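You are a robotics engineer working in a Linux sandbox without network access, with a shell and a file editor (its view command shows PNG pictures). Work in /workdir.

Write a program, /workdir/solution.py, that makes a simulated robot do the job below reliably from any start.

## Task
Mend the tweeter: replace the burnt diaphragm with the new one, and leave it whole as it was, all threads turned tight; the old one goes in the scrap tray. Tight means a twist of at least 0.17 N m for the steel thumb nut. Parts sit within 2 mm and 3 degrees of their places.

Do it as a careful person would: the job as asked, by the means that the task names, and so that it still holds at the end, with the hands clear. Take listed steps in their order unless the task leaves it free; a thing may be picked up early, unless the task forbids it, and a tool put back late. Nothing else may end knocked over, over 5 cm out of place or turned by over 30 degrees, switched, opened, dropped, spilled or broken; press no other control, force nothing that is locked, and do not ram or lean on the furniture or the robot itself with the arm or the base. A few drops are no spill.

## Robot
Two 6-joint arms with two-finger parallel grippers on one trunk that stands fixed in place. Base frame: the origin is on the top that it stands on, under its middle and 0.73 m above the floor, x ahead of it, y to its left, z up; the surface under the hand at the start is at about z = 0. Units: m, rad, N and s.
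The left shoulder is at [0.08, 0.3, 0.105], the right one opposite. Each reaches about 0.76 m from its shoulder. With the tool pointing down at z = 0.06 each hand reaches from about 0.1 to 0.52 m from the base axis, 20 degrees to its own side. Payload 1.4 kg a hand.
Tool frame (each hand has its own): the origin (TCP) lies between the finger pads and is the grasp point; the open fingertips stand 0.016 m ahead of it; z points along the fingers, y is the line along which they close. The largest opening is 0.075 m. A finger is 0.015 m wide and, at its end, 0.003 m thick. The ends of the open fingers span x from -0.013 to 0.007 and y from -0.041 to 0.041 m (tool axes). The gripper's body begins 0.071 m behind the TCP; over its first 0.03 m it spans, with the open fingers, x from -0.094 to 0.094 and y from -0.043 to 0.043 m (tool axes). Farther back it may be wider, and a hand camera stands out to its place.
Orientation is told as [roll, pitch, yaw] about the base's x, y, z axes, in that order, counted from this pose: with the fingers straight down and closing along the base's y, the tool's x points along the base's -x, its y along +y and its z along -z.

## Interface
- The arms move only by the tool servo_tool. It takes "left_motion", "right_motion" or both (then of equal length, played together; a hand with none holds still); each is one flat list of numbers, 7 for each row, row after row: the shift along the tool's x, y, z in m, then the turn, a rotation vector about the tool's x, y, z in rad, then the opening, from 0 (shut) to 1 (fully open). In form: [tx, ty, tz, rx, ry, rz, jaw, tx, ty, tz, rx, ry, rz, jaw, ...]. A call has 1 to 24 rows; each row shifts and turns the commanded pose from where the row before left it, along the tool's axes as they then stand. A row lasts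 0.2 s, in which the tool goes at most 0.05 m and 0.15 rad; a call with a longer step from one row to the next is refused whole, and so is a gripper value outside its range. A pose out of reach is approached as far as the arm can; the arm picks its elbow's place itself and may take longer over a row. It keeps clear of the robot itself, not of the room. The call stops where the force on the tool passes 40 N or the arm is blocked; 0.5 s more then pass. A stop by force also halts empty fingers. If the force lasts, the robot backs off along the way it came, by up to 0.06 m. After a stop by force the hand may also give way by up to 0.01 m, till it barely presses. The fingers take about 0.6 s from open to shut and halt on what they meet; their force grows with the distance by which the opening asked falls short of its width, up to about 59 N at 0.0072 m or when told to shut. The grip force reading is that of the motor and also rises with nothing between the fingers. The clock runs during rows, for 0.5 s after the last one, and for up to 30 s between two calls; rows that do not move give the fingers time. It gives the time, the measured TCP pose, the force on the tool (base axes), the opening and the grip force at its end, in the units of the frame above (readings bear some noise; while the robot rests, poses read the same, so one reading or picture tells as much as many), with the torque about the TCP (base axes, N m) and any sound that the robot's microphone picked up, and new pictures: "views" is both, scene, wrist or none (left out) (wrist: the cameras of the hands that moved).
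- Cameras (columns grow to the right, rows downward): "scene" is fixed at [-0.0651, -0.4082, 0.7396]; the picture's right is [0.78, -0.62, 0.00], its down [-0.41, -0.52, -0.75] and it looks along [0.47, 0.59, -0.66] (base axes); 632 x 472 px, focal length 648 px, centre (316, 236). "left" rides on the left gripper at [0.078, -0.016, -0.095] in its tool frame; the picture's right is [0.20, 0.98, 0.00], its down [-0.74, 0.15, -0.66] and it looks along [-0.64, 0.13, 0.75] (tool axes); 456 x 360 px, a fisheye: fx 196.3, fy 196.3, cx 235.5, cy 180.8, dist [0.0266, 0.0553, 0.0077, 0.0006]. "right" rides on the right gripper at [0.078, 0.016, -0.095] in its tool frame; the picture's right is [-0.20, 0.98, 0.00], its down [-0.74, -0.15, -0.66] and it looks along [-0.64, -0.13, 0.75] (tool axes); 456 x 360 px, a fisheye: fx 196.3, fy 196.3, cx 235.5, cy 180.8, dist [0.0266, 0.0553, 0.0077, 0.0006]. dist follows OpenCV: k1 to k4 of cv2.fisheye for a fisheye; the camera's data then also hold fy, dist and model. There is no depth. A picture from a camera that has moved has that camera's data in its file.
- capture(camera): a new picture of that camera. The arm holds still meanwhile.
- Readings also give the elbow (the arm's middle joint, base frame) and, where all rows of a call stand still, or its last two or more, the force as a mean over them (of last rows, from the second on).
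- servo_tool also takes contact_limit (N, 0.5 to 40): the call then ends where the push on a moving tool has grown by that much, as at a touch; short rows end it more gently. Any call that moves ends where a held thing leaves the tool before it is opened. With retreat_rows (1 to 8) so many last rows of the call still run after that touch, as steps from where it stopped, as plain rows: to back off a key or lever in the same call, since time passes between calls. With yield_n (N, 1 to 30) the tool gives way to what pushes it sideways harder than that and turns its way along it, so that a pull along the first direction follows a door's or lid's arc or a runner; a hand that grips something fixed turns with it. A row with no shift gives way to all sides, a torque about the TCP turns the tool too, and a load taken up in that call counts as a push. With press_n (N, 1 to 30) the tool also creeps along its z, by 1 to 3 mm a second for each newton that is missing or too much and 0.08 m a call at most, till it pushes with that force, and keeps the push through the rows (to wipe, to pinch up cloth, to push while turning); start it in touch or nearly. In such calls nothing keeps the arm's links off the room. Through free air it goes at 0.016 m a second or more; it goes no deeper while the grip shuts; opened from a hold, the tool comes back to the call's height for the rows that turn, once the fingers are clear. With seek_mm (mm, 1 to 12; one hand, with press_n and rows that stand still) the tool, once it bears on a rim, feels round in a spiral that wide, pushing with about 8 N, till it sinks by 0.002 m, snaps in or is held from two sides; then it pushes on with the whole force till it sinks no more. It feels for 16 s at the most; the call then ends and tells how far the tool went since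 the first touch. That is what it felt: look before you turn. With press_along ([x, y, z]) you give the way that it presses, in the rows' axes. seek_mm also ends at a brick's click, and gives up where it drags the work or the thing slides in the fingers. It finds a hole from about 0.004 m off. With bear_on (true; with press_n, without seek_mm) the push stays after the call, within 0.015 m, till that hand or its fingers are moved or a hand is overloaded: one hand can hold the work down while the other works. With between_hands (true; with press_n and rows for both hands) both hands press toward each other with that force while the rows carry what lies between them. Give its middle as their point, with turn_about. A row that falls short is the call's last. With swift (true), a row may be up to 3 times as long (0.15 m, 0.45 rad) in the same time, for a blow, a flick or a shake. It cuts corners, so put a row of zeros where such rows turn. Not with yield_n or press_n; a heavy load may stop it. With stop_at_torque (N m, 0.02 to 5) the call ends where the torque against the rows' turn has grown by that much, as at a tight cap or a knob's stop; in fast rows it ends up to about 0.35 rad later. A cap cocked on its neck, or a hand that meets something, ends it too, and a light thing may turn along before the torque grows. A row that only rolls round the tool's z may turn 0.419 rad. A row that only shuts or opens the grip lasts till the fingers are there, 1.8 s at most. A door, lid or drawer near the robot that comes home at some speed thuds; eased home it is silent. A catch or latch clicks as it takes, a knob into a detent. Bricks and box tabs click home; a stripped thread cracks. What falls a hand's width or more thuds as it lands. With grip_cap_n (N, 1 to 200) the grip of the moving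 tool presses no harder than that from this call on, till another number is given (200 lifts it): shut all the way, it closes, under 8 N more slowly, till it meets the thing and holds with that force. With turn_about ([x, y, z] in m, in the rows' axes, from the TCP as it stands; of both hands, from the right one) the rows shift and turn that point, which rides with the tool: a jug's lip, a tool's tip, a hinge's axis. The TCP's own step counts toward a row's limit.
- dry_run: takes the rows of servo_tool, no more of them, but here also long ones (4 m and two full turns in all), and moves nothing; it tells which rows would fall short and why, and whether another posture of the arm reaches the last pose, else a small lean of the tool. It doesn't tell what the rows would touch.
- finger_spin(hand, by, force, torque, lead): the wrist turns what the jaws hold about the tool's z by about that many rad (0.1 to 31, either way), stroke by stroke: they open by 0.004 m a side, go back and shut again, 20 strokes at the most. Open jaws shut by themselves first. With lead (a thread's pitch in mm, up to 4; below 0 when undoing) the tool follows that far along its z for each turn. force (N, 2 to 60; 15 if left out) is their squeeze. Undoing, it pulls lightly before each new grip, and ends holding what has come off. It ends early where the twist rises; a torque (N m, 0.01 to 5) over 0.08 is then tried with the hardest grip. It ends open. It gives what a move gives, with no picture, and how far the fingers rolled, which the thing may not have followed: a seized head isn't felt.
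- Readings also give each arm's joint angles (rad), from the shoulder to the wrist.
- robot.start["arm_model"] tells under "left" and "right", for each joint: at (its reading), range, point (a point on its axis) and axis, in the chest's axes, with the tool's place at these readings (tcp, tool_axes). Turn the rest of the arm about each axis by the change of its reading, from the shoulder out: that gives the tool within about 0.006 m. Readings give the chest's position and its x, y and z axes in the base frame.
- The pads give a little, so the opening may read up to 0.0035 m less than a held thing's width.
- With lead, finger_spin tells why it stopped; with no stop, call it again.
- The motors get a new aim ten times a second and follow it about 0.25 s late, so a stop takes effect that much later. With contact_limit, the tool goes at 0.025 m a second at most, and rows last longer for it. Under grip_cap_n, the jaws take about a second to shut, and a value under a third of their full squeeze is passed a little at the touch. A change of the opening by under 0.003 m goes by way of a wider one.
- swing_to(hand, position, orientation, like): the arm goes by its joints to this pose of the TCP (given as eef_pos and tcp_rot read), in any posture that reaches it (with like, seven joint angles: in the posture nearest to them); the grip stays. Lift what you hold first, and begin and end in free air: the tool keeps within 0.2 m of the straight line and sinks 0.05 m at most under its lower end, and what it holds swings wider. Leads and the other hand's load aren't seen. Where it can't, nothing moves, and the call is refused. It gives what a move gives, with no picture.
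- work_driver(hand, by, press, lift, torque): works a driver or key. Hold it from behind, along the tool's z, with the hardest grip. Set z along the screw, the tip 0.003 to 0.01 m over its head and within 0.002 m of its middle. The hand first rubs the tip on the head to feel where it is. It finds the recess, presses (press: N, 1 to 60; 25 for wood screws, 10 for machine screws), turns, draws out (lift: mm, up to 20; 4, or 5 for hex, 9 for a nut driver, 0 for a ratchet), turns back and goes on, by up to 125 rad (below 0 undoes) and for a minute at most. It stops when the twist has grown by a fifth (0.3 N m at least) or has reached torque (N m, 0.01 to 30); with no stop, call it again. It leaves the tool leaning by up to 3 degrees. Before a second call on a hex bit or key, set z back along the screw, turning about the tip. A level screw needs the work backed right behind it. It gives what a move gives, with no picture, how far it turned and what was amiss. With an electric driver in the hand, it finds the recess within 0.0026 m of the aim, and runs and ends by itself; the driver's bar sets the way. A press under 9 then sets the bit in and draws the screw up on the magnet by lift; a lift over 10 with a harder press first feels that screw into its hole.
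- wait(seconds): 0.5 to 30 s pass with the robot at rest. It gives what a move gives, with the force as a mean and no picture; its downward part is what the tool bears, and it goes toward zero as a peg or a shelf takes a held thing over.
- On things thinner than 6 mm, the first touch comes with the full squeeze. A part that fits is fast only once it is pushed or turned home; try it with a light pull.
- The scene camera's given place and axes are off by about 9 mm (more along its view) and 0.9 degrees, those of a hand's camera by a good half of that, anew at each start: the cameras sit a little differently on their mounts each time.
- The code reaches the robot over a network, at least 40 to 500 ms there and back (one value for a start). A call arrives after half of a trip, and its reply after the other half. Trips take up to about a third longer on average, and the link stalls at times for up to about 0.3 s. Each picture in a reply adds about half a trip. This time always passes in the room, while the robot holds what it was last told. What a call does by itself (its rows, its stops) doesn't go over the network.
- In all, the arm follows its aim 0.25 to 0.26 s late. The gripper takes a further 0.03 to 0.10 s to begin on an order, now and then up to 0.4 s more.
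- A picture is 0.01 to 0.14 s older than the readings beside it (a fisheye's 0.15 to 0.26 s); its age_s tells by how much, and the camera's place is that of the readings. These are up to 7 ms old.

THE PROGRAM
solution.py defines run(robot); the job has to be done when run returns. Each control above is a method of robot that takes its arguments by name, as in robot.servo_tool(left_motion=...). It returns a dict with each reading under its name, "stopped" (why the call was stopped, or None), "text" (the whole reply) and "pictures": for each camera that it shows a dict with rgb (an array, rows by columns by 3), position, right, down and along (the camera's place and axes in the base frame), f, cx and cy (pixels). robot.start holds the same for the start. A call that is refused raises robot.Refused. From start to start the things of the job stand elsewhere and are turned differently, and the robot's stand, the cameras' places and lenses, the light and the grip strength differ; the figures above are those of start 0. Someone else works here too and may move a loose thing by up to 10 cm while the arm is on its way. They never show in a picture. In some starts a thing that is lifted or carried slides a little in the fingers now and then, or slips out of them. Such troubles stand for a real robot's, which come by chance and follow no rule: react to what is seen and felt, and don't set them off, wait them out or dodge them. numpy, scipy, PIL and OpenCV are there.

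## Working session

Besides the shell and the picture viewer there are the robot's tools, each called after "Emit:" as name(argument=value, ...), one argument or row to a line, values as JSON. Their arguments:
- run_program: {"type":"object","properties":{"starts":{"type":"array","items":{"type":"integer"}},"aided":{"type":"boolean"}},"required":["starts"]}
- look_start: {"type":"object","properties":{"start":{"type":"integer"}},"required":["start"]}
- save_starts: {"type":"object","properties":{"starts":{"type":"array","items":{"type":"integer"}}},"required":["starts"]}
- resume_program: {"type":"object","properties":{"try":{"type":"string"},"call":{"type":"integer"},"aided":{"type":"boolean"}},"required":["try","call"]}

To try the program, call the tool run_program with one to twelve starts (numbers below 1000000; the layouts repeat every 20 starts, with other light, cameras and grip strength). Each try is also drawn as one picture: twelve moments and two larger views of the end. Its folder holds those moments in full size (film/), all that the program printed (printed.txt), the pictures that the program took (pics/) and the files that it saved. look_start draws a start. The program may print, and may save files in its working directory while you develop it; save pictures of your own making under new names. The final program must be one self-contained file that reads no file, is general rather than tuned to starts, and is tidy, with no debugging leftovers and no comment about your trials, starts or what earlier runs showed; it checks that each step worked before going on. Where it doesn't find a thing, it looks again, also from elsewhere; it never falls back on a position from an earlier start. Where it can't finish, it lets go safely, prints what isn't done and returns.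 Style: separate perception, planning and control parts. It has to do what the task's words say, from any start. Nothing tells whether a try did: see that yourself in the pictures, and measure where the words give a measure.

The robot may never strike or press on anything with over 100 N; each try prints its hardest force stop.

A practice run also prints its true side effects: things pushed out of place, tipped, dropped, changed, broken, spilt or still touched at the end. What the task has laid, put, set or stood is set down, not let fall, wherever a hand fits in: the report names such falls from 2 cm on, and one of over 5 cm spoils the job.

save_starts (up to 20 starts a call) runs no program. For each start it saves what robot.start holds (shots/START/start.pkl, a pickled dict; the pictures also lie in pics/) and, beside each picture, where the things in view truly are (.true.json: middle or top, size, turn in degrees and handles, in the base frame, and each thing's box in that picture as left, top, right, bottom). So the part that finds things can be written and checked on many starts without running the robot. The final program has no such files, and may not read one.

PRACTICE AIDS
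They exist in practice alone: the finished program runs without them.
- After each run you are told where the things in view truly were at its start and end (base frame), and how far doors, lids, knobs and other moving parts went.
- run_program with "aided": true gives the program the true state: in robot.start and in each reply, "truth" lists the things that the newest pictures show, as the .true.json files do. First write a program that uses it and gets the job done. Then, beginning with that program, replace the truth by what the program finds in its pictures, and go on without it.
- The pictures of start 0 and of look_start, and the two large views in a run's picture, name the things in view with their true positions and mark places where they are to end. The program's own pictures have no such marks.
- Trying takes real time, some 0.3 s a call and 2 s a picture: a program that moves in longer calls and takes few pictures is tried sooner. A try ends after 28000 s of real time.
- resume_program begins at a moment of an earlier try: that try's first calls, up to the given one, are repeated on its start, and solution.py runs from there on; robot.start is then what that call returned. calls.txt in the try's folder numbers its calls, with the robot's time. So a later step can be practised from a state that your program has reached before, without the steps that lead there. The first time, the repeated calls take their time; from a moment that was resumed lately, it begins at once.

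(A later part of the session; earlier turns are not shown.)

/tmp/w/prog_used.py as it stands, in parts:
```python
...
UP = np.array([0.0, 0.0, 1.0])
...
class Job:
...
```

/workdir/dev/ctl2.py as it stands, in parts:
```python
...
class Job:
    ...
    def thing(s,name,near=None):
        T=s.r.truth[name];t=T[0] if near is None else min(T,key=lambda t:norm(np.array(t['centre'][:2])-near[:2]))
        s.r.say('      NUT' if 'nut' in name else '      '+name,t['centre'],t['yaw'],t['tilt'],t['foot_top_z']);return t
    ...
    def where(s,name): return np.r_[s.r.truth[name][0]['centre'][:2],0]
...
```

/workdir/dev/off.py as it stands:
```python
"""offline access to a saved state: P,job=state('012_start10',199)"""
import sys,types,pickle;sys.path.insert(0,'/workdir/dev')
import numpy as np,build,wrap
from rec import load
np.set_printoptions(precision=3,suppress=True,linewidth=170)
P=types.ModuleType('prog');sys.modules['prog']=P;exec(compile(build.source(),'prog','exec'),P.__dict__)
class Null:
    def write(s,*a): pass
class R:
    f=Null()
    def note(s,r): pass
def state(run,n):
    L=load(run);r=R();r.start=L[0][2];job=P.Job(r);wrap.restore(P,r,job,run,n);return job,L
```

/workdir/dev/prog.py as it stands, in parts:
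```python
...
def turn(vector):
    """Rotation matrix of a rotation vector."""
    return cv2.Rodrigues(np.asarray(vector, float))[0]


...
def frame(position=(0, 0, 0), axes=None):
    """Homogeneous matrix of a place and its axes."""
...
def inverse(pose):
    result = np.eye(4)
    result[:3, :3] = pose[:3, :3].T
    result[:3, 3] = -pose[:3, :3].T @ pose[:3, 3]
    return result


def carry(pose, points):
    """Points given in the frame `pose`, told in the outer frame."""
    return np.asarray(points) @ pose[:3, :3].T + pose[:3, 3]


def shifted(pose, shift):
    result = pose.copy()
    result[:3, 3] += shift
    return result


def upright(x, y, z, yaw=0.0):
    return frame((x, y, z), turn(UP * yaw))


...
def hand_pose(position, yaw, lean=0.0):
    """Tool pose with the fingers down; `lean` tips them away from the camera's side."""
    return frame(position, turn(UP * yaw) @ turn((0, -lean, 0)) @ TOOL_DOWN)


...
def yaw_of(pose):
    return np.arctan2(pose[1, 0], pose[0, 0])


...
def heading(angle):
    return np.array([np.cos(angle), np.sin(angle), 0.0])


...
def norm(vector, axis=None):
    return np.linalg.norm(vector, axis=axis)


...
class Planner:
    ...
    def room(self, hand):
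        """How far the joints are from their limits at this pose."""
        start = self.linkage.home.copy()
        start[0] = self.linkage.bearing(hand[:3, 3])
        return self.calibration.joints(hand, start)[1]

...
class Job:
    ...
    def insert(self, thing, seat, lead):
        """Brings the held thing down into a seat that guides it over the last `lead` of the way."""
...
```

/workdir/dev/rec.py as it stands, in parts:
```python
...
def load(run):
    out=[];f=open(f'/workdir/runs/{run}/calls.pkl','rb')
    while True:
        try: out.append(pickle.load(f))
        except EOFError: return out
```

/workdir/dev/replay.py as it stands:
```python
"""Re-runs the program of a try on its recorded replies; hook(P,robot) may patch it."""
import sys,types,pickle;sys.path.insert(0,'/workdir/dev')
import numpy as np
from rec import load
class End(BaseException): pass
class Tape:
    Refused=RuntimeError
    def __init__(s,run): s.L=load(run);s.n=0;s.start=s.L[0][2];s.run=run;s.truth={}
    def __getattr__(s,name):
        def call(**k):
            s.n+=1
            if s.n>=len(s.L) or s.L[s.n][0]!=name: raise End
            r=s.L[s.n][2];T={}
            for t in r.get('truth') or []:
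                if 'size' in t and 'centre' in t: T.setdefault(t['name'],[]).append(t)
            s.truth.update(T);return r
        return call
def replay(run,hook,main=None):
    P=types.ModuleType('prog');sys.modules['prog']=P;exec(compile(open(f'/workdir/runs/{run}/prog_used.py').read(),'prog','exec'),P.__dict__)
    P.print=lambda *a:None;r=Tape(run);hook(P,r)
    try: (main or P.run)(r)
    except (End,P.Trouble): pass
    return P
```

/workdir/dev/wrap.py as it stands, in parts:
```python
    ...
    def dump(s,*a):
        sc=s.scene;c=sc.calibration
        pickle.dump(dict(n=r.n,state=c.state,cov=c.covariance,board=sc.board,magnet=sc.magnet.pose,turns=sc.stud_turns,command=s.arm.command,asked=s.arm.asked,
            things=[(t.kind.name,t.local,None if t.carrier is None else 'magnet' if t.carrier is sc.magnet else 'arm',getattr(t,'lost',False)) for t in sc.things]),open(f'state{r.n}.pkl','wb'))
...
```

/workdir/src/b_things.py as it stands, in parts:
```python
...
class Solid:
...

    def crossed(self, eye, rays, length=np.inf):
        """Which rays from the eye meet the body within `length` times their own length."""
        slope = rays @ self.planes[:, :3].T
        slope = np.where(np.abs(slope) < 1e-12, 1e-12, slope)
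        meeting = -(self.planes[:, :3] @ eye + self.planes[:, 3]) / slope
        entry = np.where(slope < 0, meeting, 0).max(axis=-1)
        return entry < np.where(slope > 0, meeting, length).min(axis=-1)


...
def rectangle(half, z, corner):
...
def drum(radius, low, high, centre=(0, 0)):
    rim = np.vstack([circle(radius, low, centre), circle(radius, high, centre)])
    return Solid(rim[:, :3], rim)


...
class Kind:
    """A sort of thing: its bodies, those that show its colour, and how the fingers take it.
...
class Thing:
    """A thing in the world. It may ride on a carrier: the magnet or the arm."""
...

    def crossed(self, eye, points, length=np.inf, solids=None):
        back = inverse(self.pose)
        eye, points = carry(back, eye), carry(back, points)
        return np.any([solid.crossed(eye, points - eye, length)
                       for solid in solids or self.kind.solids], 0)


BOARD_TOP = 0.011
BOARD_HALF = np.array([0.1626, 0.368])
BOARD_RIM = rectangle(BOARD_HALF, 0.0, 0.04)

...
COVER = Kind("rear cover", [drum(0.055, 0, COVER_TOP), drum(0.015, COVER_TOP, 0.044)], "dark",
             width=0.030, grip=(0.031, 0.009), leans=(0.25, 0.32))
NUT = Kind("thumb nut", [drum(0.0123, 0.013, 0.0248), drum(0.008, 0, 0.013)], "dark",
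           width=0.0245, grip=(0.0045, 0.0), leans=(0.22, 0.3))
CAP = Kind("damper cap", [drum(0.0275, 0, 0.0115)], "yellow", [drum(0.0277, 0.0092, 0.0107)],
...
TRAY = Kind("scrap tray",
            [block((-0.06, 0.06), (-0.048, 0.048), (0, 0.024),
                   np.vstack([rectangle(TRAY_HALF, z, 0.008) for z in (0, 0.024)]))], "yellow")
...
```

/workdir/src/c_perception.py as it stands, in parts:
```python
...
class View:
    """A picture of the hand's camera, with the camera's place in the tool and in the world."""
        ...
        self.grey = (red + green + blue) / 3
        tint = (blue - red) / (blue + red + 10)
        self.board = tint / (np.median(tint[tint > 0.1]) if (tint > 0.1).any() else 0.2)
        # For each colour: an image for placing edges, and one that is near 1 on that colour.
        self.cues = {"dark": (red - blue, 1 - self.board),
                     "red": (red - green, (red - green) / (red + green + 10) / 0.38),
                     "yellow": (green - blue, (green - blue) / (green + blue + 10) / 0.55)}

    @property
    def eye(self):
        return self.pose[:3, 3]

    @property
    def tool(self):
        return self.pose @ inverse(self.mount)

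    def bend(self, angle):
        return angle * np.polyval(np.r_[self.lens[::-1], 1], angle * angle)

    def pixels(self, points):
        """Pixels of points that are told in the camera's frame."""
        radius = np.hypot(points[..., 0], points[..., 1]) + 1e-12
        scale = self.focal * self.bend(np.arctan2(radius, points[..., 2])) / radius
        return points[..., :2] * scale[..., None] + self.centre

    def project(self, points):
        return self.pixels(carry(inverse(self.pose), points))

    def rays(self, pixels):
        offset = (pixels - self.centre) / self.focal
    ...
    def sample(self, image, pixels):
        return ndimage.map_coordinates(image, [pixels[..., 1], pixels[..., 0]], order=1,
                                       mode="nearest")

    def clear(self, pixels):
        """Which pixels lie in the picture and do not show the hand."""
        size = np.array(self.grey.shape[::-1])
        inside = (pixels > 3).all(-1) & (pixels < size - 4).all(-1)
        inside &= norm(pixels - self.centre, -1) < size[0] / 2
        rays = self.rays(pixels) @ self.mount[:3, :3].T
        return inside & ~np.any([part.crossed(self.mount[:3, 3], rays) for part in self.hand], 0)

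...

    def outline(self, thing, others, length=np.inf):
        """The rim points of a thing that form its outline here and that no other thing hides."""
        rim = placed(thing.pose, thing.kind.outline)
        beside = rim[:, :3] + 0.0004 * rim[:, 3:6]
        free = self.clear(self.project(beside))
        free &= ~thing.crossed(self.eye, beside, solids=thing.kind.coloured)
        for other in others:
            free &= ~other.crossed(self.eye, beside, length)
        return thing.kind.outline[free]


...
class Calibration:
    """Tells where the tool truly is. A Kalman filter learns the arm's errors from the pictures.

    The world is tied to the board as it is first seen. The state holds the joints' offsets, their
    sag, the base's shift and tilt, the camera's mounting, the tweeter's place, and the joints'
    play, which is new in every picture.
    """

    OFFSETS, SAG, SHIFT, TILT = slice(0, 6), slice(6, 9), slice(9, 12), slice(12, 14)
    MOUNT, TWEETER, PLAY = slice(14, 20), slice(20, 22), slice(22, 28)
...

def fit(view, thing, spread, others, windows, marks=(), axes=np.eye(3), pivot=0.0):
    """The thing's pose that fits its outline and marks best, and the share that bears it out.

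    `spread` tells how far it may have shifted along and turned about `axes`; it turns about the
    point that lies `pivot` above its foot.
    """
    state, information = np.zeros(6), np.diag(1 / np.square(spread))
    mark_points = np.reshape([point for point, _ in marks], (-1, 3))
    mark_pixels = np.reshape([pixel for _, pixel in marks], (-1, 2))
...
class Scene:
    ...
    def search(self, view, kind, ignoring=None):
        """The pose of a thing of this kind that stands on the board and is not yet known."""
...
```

```bash
cd /workdir && python3 - <<'E'
def sub(f,a,b):
    s=open(f).read();assert s.count(a)==1,(f,a,s.count(a));open(f,'w').write(s.replace(a,b))
sub('src/b_things.py','''    def crossed(self, eye, rays, length=np.inf):
        """Which rays from the eye meet the body within `length` times their own length."""
        slope = rays @ self.planes[:, :3].T
        slope = np.where(np.abs(slope) < 1e-12, 1e-12, slope)
        meeting = -(self.planes[:, :3] @ eye + self.planes[:, 3]) / slope
        entry = np.where(slope < 0, meeting, 0).max(axis=-1)
        return entry < np.where(slope > 0, meeting, length).min(axis=-1)
''','''    def meet(self, eye, rays):
        """After how many of their lengths rays from the eye enter the body, and its normal there."""
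        slope = rays @ self.planes[:, :3].T
        slope = np.where(np.abs(slope) < 1e-12, 1e-12, slope)
        meeting = -(self.planes[:, :3] @ eye + self.planes[:, 3]) / slope
        entries = np.where(slope < 0, meeting, 0)
        entry, leaving = entries.max(-1), np.where(slope > 0, meeting, np.inf).min(-1)
        return np.where(entry < leaving, entry, np.inf), self.planes[entries.argmax(-1), :3]

    def crossed(self, eye, rays):
        return np.isfinite(self.meet(eye, rays)[0])
''')
sub('src/b_things.py','''    def crossed(self, eye, points, length=np.inf, solids=None):
        back = inverse(self.pose)
        eye, points = carry(back, eye), carry(back, points)
        return np.any([solid.crossed(eye, points - eye, length)
                       for solid in solids or self.kind.solids], 0)
''','''    @property
    def middle(self):
        return carry(self.pose, UP * self.kind.height / 2)

    @property
    def toppled(self):
        return self.pose[2, 2] < 0.7

    def crossed(self, eye, points, solids=None):
        """Which lines of sight from the eye through the points meet the thing."""
        back = inverse(self.pose)
        eye, points = carry(back, eye), carry(back, points)
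        return np.any([solid.crossed(eye, points - eye) for solid in solids or self.kind.solids], 0)
''')
sub('src/b_things.py','''NUT = Kind("thumb nut", [drum(0.0123, 0.013, 0.0248), drum(0.008, 0, 0.013)], "dark",
           width''','''NUT = Kind("thumb nut", [drum(0.0123, 0.013, 0.0248), drum(0.0063, 0.003, 0.013),
                         drum(0.0085, 0, 0.003)], "dark",
           width''')
sub('src/c_perception.py','''def outline(self, thing, others, length=np.inf):''','''def outline(self, thing, others):''')
sub('src/c_perception.py','''other.crossed(self.eye, beside, length)''','''other.crossed(self.eye, beside)''')
sub('src/c_perception.py','''def fit(view, thing, spread''','''def beyond_board(board, points):
    """How far points lie outside the board's edge; below zero they lie over it."""
    over = np.abs(carry(inverse(board), points)[..., :2]) - BOARD_HALF + BOARD_CORNER
    return norm(np.maximum(over, 0), -1) + np.minimum(over.max(-1), 0) - BOARD_CORNER


def standout(view, pixels, board, others):
    """How much pixels differ from the plain surface behind them, and where that can be told."""
    rays = view.rays(pixels) @ view.pose[:3, :3].T
    points = view.eye + rays * (BOARD_TOP - view.eye[2]) / np.minimum(rays[..., 2:], -1e-3)
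    beyond, free = beyond_board(board, points), view.clear(pixels)
    surfaces = []
    for other in sorted(others, key=lambda thing: (thing.kind is TRAY, -thing.middle[2])):
        covered = other.crossed(view.eye, points)
        if other.kind in (COVER, TRAY):
            surfaces.append(ndimage.binary_erosion(covered, iterations=2, border_value=1) & free)
        free &= ~ndimage.binary_dilation(covered)
    surfaces += [free & (beyond < -0.002), free & (beyond > 0.012) & (beyond < 0.12)]
    red, green, blue = (np.log(view.sample(view.rgb[..., i], pixels) + 8) for i in range(3))
    hue, shade = np.stack([red - blue, green - (red + blue) / 2], -1), (red + green + blue) / 3
    result = np.zeros(free.shape, np.float32)
    for surface in [surface for surface in surfaces if surface.any()]:
        usual = np.median(hue[surface], axis=0)
        result[surface] = (norm(hue[surface] - usual, -1) / np.clip(norm(usual), 0.3, 0.8)
                           + np.maximum(shade[surface] - np.median(shade[surface]) - 0.25, 0))
    return np.minimum(result, 1), np.any(surfaces, 0).astype(np.float32)


def steel_look(view, thing, pixels):
    """How much a steel thing would stand out: fully where it mirrors the room, else a little."""
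    eye = carry(inverse(thing.pose), view.eye)
    rays = view.rays(pixels) @ view.pose[:3, :3].T @ thing.pose[:3, :3]
    nearest, look = np.full(rays.shape[:-1], np.inf), np.zeros(rays.shape[:-1], np.float32)
    for solid in thing.kind.solids:
        depth, normals = solid.meet(eye, rays)
        mirrored = rays - 2 * (rays * normals).sum(-1, keepdims=True) * normals
        look = np.where(depth < nearest, np.where(mirrored @ thing.pose[2, :3] > 0, 1, 0.4), look)
        nearest = np.minimum(depth, nearest)
    return cv2.GaussianBlur(look.astype(np.float32), (0, 0), 0.8)


def resting(kind, axes, place):
    """The pose in which a thing with these axes rests with its middle over a place."""
    pose = frame(place - axes[:, 2] * kind.height / 2, axes)
    return shifted(pose, UP * (place[2] - carry(pose, kind.points)[:, 2].min()))


def match_nut(view, place, reach, board, others):
    """How a nut that rests near a place stands or lies, and the share of it that is borne out."""
    middle = place + UP * NUT.height / 2
    scale = view.focal / norm(middle - view.eye)
    size, margin = int(0.021 * scale), int(reach * scale) + 1
    steps = np.arange(-size - margin, size + margin + 1)
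    pixels = np.stack(np.meshgrid(steps, steps), -1) + view.project(middle)
    seen, known = standout(view, pixels, board, others)

    def match(tilt, yaw=0.0):
        axes = turn(UP * yaw) @ turn((0, tilt, 0))
        look = steel_look(view, Thing(NUT, resting(NUT, axes, place)),
                          pixels[margin:-margin, margin:-margin])
        gain = (cv2.matchTemplate(2 * seen, look, cv2.TM_CCORR)
                - cv2.matchTemplate(known, look * look, cv2.TM_CCORR))
        row, column = np.unravel_index(gain.argmax(), gain.shape)
        ray = view.pose[:3, :3] @ view.rays(pixels[row + size, column + size])
        found = view.eye + ray * (middle[2] - view.eye[2]) / ray[2] - UP * NUT.height / 2
        return gain.max(), gain.max() / (look * look).sum(), yaw, resting(NUT, axes, found)

    def best(matches):
        return max(matches, key=lambda result: result[0])

    lying = best(match(np.pi / 2, yaw) for yaw in np.arange(12) * np.pi / 6)
    lying = best(match(np.pi / 2, lying[2] + turned) for turned in np.arange(-3, 4) * 0.08)
    view.matches = [match(0.0), match(np.pi), lying]
    _, share, _, pose = best(view.matches)
    return pose, share


def fit(view, thing, spread''')
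sub('src/b_things.py','''BOARD_RIM = rectangle(BOARD_HALF, 0.0, 0.04)''','''BOARD_CORNER = 0.04
BOARD_RIM = rectangle(BOARD_HALF, 0.0, BOARD_CORNER)''')
E
cat > dev/viewset.py <<'E'
"""Saves every look of a try with the scene's beliefs: v/views_RUN.pkl"""
import sys,os;sys.path.insert(0,'/workdir/dev')
from replay import *
import importlib.util
exp=sys.argv[1]
for run in sys.argv[2:]:
    D=[]
    def hook(P,r):
        old=P.Job.look
        def look(s,**k):
            v=old(s,**k);sc=s.scene
            D.append(dict(run=run,n=r.n,cam=v.pose,mount=v.mount,opening=v.opening,pic=r.L[r.n][2]['pictures']['left'],truth=dict(r.truth),board=sc.board,magnet=sc.magnet.pose,
                things=[(t.kind.name,t.pose,'arm' if t.carrier is s.arm else 'magnet' if t.carrier else None) for t in sc.things]));return v
        P.Job.look=look;P.dump=lambda *a:None
        if exp!='-':
            os.makedirs('/tmp/'+run,exist_ok=True);os.chdir('/tmp/'+run);ns={};exec(open(exp).read(),ns);ns['hook'](P,r,lambda *a:None,lambda *a:'')
    replay(run,hook);pickle.dump(D,open(f'/workdir/v/views_{run}.pkl','wb'))
E
cp solution.py dev/exp013.py; (python3 dev/viewset.py /workdir/dev/exp013.py 013_start2{0,1,2,3,4,5} >/dev/null; python3 dev/viewset.py - 012_start10 012_start14) & (python3 dev/viewset.py /workdir/dev/exp013.py 013_start2{6,7,8,9} 013_start3{1,2} > /dev/null; python3 dev/viewset.py - 012_start18); wait; ls -la v/views_* | wc -l
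```

```text
15
```

```bash
cd /workdir && cat > dev/nuttest.py <<'E'
import sys,glob,time;sys.path.insert(0,'/workdir/dev')
from off import *
K={k.name:k for k in (P.COVER,P.CAP,P.BURNT,P.NUT,P.NEW,P.TRAY)}
def setup(d):
    v=P.View(d['pic'],d['opening'],d['mount']);v.pose=d['cam'];m=d['truth']['horn tweeter magnet'][0]
    W=P.upright(*d['magnet'][:2,3],0,P.yaw_of(d['board']))@P.inverse(P.upright(*m['centre'][:2],0))
    T=[P.Thing(P.MAGNET,d['magnet'])]+[P.Thing(K[n],p) for n,p,c in d['things'] if n!='thumb nut']
    nuts=[(P.carry(W,np.array(t['centre'])),t) for t in d['truth']['steel thumb nut']]
    return v,T,nuts
if __name__=='__main__':
  rng=np.random.default_rng(0);st={}
  for f in sorted(glob.glob('/workdir/v/views_*.pkl')):
    D=pickle.load(open(f,'rb'));bad=[]
    for i,d in enumerate(D):
        v,T,nuts=setup(d);held=any(c=='arm' and n=='thumb nut' for n,p,c in d['things'])
        for c,t in nuts:
            if t['foot_top_z'][0]>0.012 and not(i>len(D)-7 and abs(t['yaw']+90)>3 and '013_start32' in f): continue
            dist=P.norm(c-v.eye)
            if dist>0.2 or held or not v.clear(v.project(c[None]))[0]: continue
            if t['tilt']<5 and t['foot_top_z'][0]<0.012 and rng.random()>0.25: continue
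            O=T+[P.Thing(P.NUT,P.upright(*c2[:2],c2[2]-0.0125)) for c2,t2 in nuts if t2 is not t]
            if any(o.crossed(v.eye,c[None])[0] and P.norm(o.middle-v.eye)<dist for o in O): continue
            z=0.011 if c[2]<0.05 else 0.076
            t0=time.time();pose,share=P.match_nut(v,np.r_[c[:2]+rng.normal(0,0.003,2),z],0.012,d['board'],O)
            cls=lambda tilt:0 if tilt<45 else 1 if tilt>135 else 2
            true=cls(t['tilt']);g=[m[0] for m in v.matches];got=int(np.argmax(g));e=P.Thing(P.NUT,pose).middle-c
            st.setdefault(true,[]).append((got==true,share,P.norm(e[:2])*1000,g[true]/max(x for j,x in enumerate(g) if j!=true)))
            if got!=true or true: bad.append(f"{d['n']}:{true}>{got} s{share:.2f} r{st[true][-1][3]:.2f} e{P.norm(e[:2])*1000:.1f}"+(f" y{np.degrees(np.arctan2(pose[1,2],pose[0,2])):.0f}" if got==2 else '')+(f" o{d['opening']*1000:.0f}" if got!=true else ''))
    print(f[-15:-4],' | '.join(bad[:7]))
  for k,a in st.items(): a=np.array(a);print(k,len(a),a[:,0].mean().round(2),np.percentile(a[:,1:],[5,50,95],axis=0).T.round(2).tolist())
  print(time.time()-t0)
E
python3 dev/nuttest.py
```

```text
012_start10 
012_start14 452:1>1 s1.13 r1.12 e1.0 | 454:1>1 s1.10 r1.15 e0.8 | 458:1>1 s1.01 r1.18 e0.4 | 463:1>1 s0.93 r1.17 e0.8 | 465:1>1 s1.00 r1.17 e1.6 | 467:1>1 s1.10 r1.12 e2.0 | 469:1>1 s1.06 r1.14 e1.2
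012_start18 
013_start20 279:2>2 s1.33 r1.14 e1.5 y-16
013_start21 
013_start22 
013_start23 
013_start24 
013_start25 
013_start26 
013_start27 
013_start28 285:1>0 s0.96 r0.97 e3.8 o75
013_start29 
013_start31 
013_start32 
0 146 1.0 [[0.76, 0.99, 1.12], [0.29, 0.8, 1.64], [1.08, 1.21, 1.27]]
1 13 0.92 [[0.9, 1.01, 1.11], [0.46, 0.92, 2.72], [1.06, 1.14, 1.17]]
2 1 1.0 [[1.33, 1.33, 1.33], [1.54, 1.54, 1.54], [1.14, 1.14, 1.14]]
0.27691650390625
```

```bash
cd /workdir && sed -i 's/if dist>0.2 or held/if dist>(0.2 if t["tilt"]<5 and c[2]<0.05 else 0.3) or held/; s/rng.random()>0.25/rng.random()>0.03/; s/if got!=true or true:/if got!=true or true or z>0.05:/' dev/nuttest.py && python3 dev/nuttest.py | grep -v '[0-9] $'; python3 dev/crop.py 013.20:279,281,283 013.21:286,288,290 013.25:289,291,293 013.28:285,287,289
```

```text
012_start10 109:2>2 s1.40 r1.13 e1.3 y-106 | 111:2>2 s1.07 r1.16 e1.8 y-99 | 113:2>2 s1.30 r1.08 e1.4 y-111 | 115:2>2 s1.24 r1.12 e1.2 y-111 | 119:2>2 s1.15 r1.04 e3.6 y141 | 142:2>2 s0.59 r1.15 e3.3 y-95 | 144:2>2 s1.22 r1.06 e2.9 y141
012_start14 450:1>1 s1.23 r1.09 e0.2 | 452:1>1 s1.11 r1.14 e0.6 | 454:1>1 s1.11 r1.15 e0.4 | 458:1>1 s1.02 r1.17 e0.9 | 463:1>1 s0.99 r1.15 e1.8 | 465:1>1 s1.04 r1.19 e1.1 | 467:1>1 s1.12 r1.13 e1.6
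012_start18 453:2>2 s1.18 r1.17 e0.5 y65 | 455:2>2 s1.20 r1.11 e1.0 y65 | 457:2>2 s1.14 r1.16 e1.0 y65 | 459:2>2 s1.07 r1.08 e1.4 y69 | 461:2>2 s1.18 r1.12 e1.1 y65 | 471:2>2 s1.21 r1.12 e0.6 y65 | 473:2>2 s1.13 r1.16 e1.2 y65
013_start20 279:2>2 s1.29 r1.16 e1.2 y-21 | 281:2>0 s1.03 r0.98 e2.7 o74 | 283:2>2 s1.26 r1.11 e0.9 y-21 | 285:2>2 s1.36 r1.15 e0.8 y-25 | 289:2>0 s0.99 r0.98 e1.8 o74
013_start21 286:2>2 s1.09 r1.14 e1.5 y136 | 288:2>2 s1.07 r1.08 e1.6 y134 | 290:2>2 s1.25 r1.09 e2.2 y129 | 292:2>2 s1.20 r1.14 e2.0 y141 | 296:2>2 s1.17 r1.06 e1.4 y136
013_start25 289:1>1 s1.20 r1.06 e1.3 | 291:1>1 s1.25 r1.09 e1.6 | 293:1>1 s1.20 r1.05 e1.1 | 295:1>1 s1.10 r1.06 e1.9
013_start26 295:1>0 s1.06 r0.99 e4.1 o75 | 297:1>1 s1.18 r1.03 e0.5 | 299:1>1 s1.20 r1.01 e1.0 | 301:1>1 s1.28 r1.05 e1.8 | 303:1>1 s1.18 r1.01 e0.3 | 305:1>0 s0.81 r0.99 e3.3 o75
013_start28 285:1>0 s0.96 r0.97 e4.1 o75 | 287:1>0 s0.88 r0.99 e8.2 o75 | 289:1>1 s1.29 r1.02 e1.3 | 291:1>1 s1.39 r1.04 e2.3 | 295:1>1 s1.03 r1.00 e0.8
013_start32 305:0>0 s0.90 r1.13 e1.1 | 307:0>0 s0.98 r1.11 e1.4 | 309:0>0 s0.86 r1.11 e0.6 | 311:0>0 s0.68 r1.11 e1.4 | 315:0>0 s0.99 r1.08 e0.8
2 43 0.95 [[0.99, 1.2, 1.39], [0.56, 1.51, 3.84], [1.01, 1.11, 1.19]]
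0 25 1.0 [[0.7, 0.99, 1.1], [0.33, 1.01, 1.92], [1.09, 1.18, 1.26]]
1 29 0.86 [[0.91, 1.1, 1.29], [0.34, 1.29, 4.07], [0.99, 1.06, 1.18]]
0.17959833145141602
```

View /workdir/v/m.png

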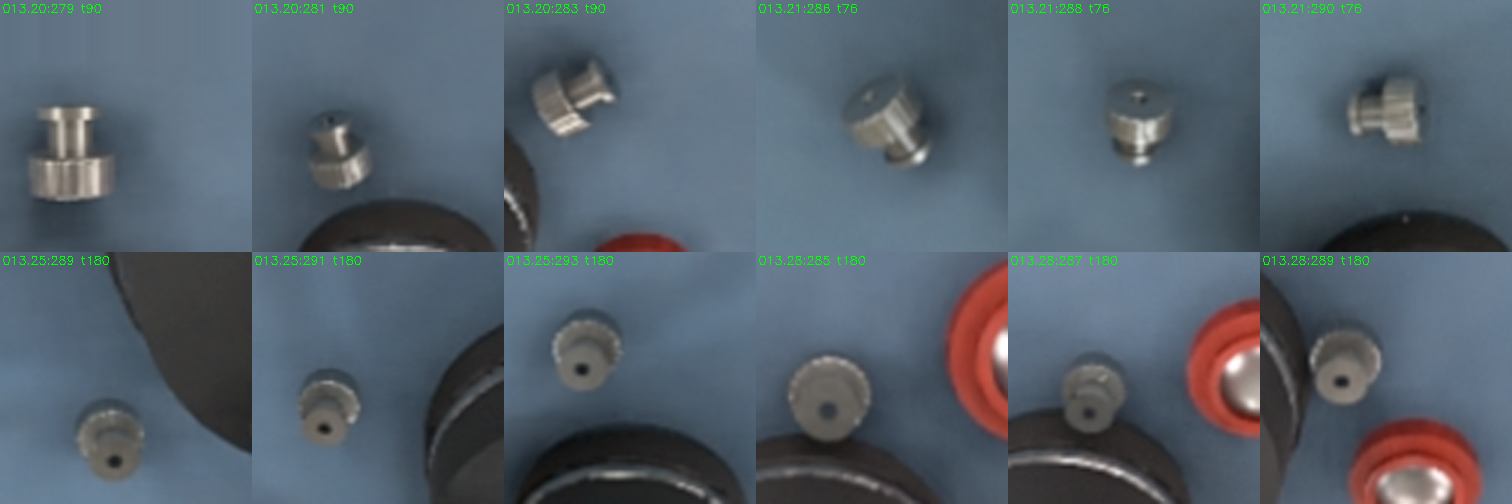

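```bash
cd /workdir && python3 - <<'E'
import sys; sys.path.insert(0,'dev')
from off import *
job,L=state('012_start10',199);pl=job.planner;S=pl.linkage.points[0]
for lean in (-0.7,-0.55,0.8):
    print('lean',lean,' yaw rel:',np.arange(0,2.5,0.25))
    for d in (0.17,0.22,0.27,0.32,0.37,0.42):
        p=np.r_[S[:2],0.03]+d*P.heading(-0.6)
        print('  d',d,np.array([min(pl.room(P.hand_pose(p+P.UP*h,-0.6+y,lean)) for h in (0,0.035)) for y in np.arange(0,2.5,0.25)]).round(2))
E
```

```text
lean -0.7  yaw rel: [0.   0.25 0.5  0.75 1.   1.25 1.5  1.75 2.   2.25]
  d 0.17 [-0.   -0.    0.    0.04  0.09  0.15  0.22  0.28  0.34  0.26]
  d 0.22 [-0.01 -0.   -0.   -0.    0.05  0.14  0.25  0.36  0.49  0.33]
  d 0.27 [-0.01 -0.01 -0.01 -0.   -0.    0.1   0.24  0.41  0.59  0.29]
  d 0.32 [-0.01 -0.01 -0.01 -0.01 -0.    0.03  0.21  0.42  0.49  0.15]
  d 0.37 [-0.02 -0.01 -0.01 -0.01 -0.01 -0.    0.15  0.4   0.4   0.06]
  d 0.42 [-0.06 -0.02 -0.02 -0.01 -0.01 -0.    0.03  0.34  0.34 -0.  ]
lean -0.55  yaw rel: [0.   0.25 0.5  0.75 1.   1.25 1.5  1.75 2.   2.25]
  d 0.17 [0.05 0.06 0.08 0.11 0.16 0.2  0.26 0.3  0.34 0.29]
  d 0.22 [-0.   -0.    0.02  0.07  0.13  0.21  0.3   0.39  0.48  0.37]
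  d 0.27 [-0.   -0.   -0.   -0.    0.08  0.18  0.3   0.43  0.52  0.21]
  d 0.32 [-0.01 -0.01 -0.01 -0.   -0.    0.12  0.27  0.44  0.42  0.11]
  d 0.37 [-0.01 -0.01 -0.01 -0.01 -0.    0.02  0.21  0.41  0.35  0.04]
  d 0.42 [-0.05 -0.01 -0.01 -0.01 -0.01 -0.    0.1   0.35  0.3  -0.  ]
lean 0.8  yaw rel: [0.   0.25 0.5  0.75 1.   1.25 1.5  1.75 2.   2.25]
  d 0.17 [ 0.14  0.16  0.22  0.3   0.32  0.11 -0.   -0.01 -0.01 -0.01]
  d 0.22 [ 0.18  0.2   0.27  0.37  0.49  0.29 -0.   -0.01 -0.01 -0.01]
  d 0.27 [ 0.28  0.3   0.37  0.48  0.62  0.41  0.08 -0.   -0.01 -0.01]
  d 0.32 [ 0.42  0.45  0.51  0.62  0.76  0.49  0.15 -0.   -0.01 -0.01]
  d 0.37 [ 0.59  0.62  0.69  0.8   0.78  0.5   0.2  -0.   -0.01 -0.01]
  d 0.42 [ 0.79  0.81  0.88  0.91  0.79  0.47  0.13 -0.   -0.01 -0.01]
```

```bash
cd /workdir && cat > dev/moved.py <<'E'
import sys,glob;sys.path.insert(0,'/workdir/dev')
from rec import load
import numpy as np
for run in sorted(sum([glob.glob('/workdir/runs/'+a) for a in sys.argv[1:]],[])):
    L=load(run.split('/')[-1]);last={};o=[];tcp=None
    for n,(nm,k,r) in enumerate(L):
        tcp=r.get('left_eef_pos',tcp);cur={}
        for t in r.get('truth') or []:
            if 'centre' in t and 'size' in t and t['name'] in('new diaphragm','scrap tray','horn tweeter magnet','yellow damper cap','rear cover','steel thumb nut','burnt diaphragm'): cur.setdefault(t['name'],[]).append(t)
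        for name,T in cur.items():
            if name in last and len(last[name])==len(T):
                for t,u in zip(T,last[name]):
                    d=np.linalg.norm(np.subtract(t['centre'],u['centre']))
                    if d>0.015 and abs(t['centre'][2]-u['centre'][2])<0.002 and np.linalg.norm(np.subtract(t['centre'],tcp))>0.05 and n-u['n']<4: o.append(f"#{n} t{r.get('clock')} {name} {u['centre'][:2]}>{t['centre'][:2]} yaw {u['yaw']}>{t['yaw']} tcp{tcp}")
            last[name]=[dict(t,n=n) for t in T]
    if o: print(run.split('/')[-1],*o[:3],sep='\n   ')
E
python3 dev/moved.py '009_*' '010_*' '012_*' '013_*'
```

```text
009_start14
   #23 t36.3 new diaphragm [0.448, 0.276]>[0.426, 0.336] yaw -44.0>-47.0 tcp[0.4496, 0.2762, 0.0602]
009_start18
   #23 t34.4 new diaphragm [0.248, 0.304]>[0.31, 0.277] yaw -129.0>-131.0 tcp[0.2473, 0.3019, 0.0622]
```

```bash
cd /workdir && python3 - <<'E'
import re,glob,numpy as np
rows=[]
for f in glob.glob('runs/01[23]_*/log.txt'):
    s=open(f).read();m=re.search(r'survey board (\S+) (\S+)',s);bx,by=float(m[1])+9,float(m[2]);at=None
    for l in s.split('\n'):
        if l.startswith('     at'): at=[float(x) for x in l.split()[1:4]]
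        m=re.match(r'\s+look #(\d+) b(\d+)/(\d+) t(\d+)/(\d+)',l)
        if m and at: rows.append((np.hypot(at[0]-bx,at[1]-by),at[2],*map(int,m.groups())))
a=np.array(rows);n=a[(a[:,0]<60)]
print(len(n),'share pct',np.percentile(n[:,5]/np.maximum(n[:,6],1),[0,1,5,50]).round(2),'sought',np.percentile(n[:,6],[0,1,5,50]),'agree',np.percentile(n[:,5],[0,1,5,50]))
print('board',np.percentile(a[:,3]/np.maximum(a[:,4],1),[0,1,5,50]).round(2),np.percentile(a[:,3],[0,1,5,50]))
E
```

```text
623 share pct [0.66 0.69 0.77 0.92] sought [38.   46.44 54.   75.  ] agree [35. 44. 47. 69.]
board [0.63 0.73 0.8  0.99] [18.  34.  47.2 84. ]
```

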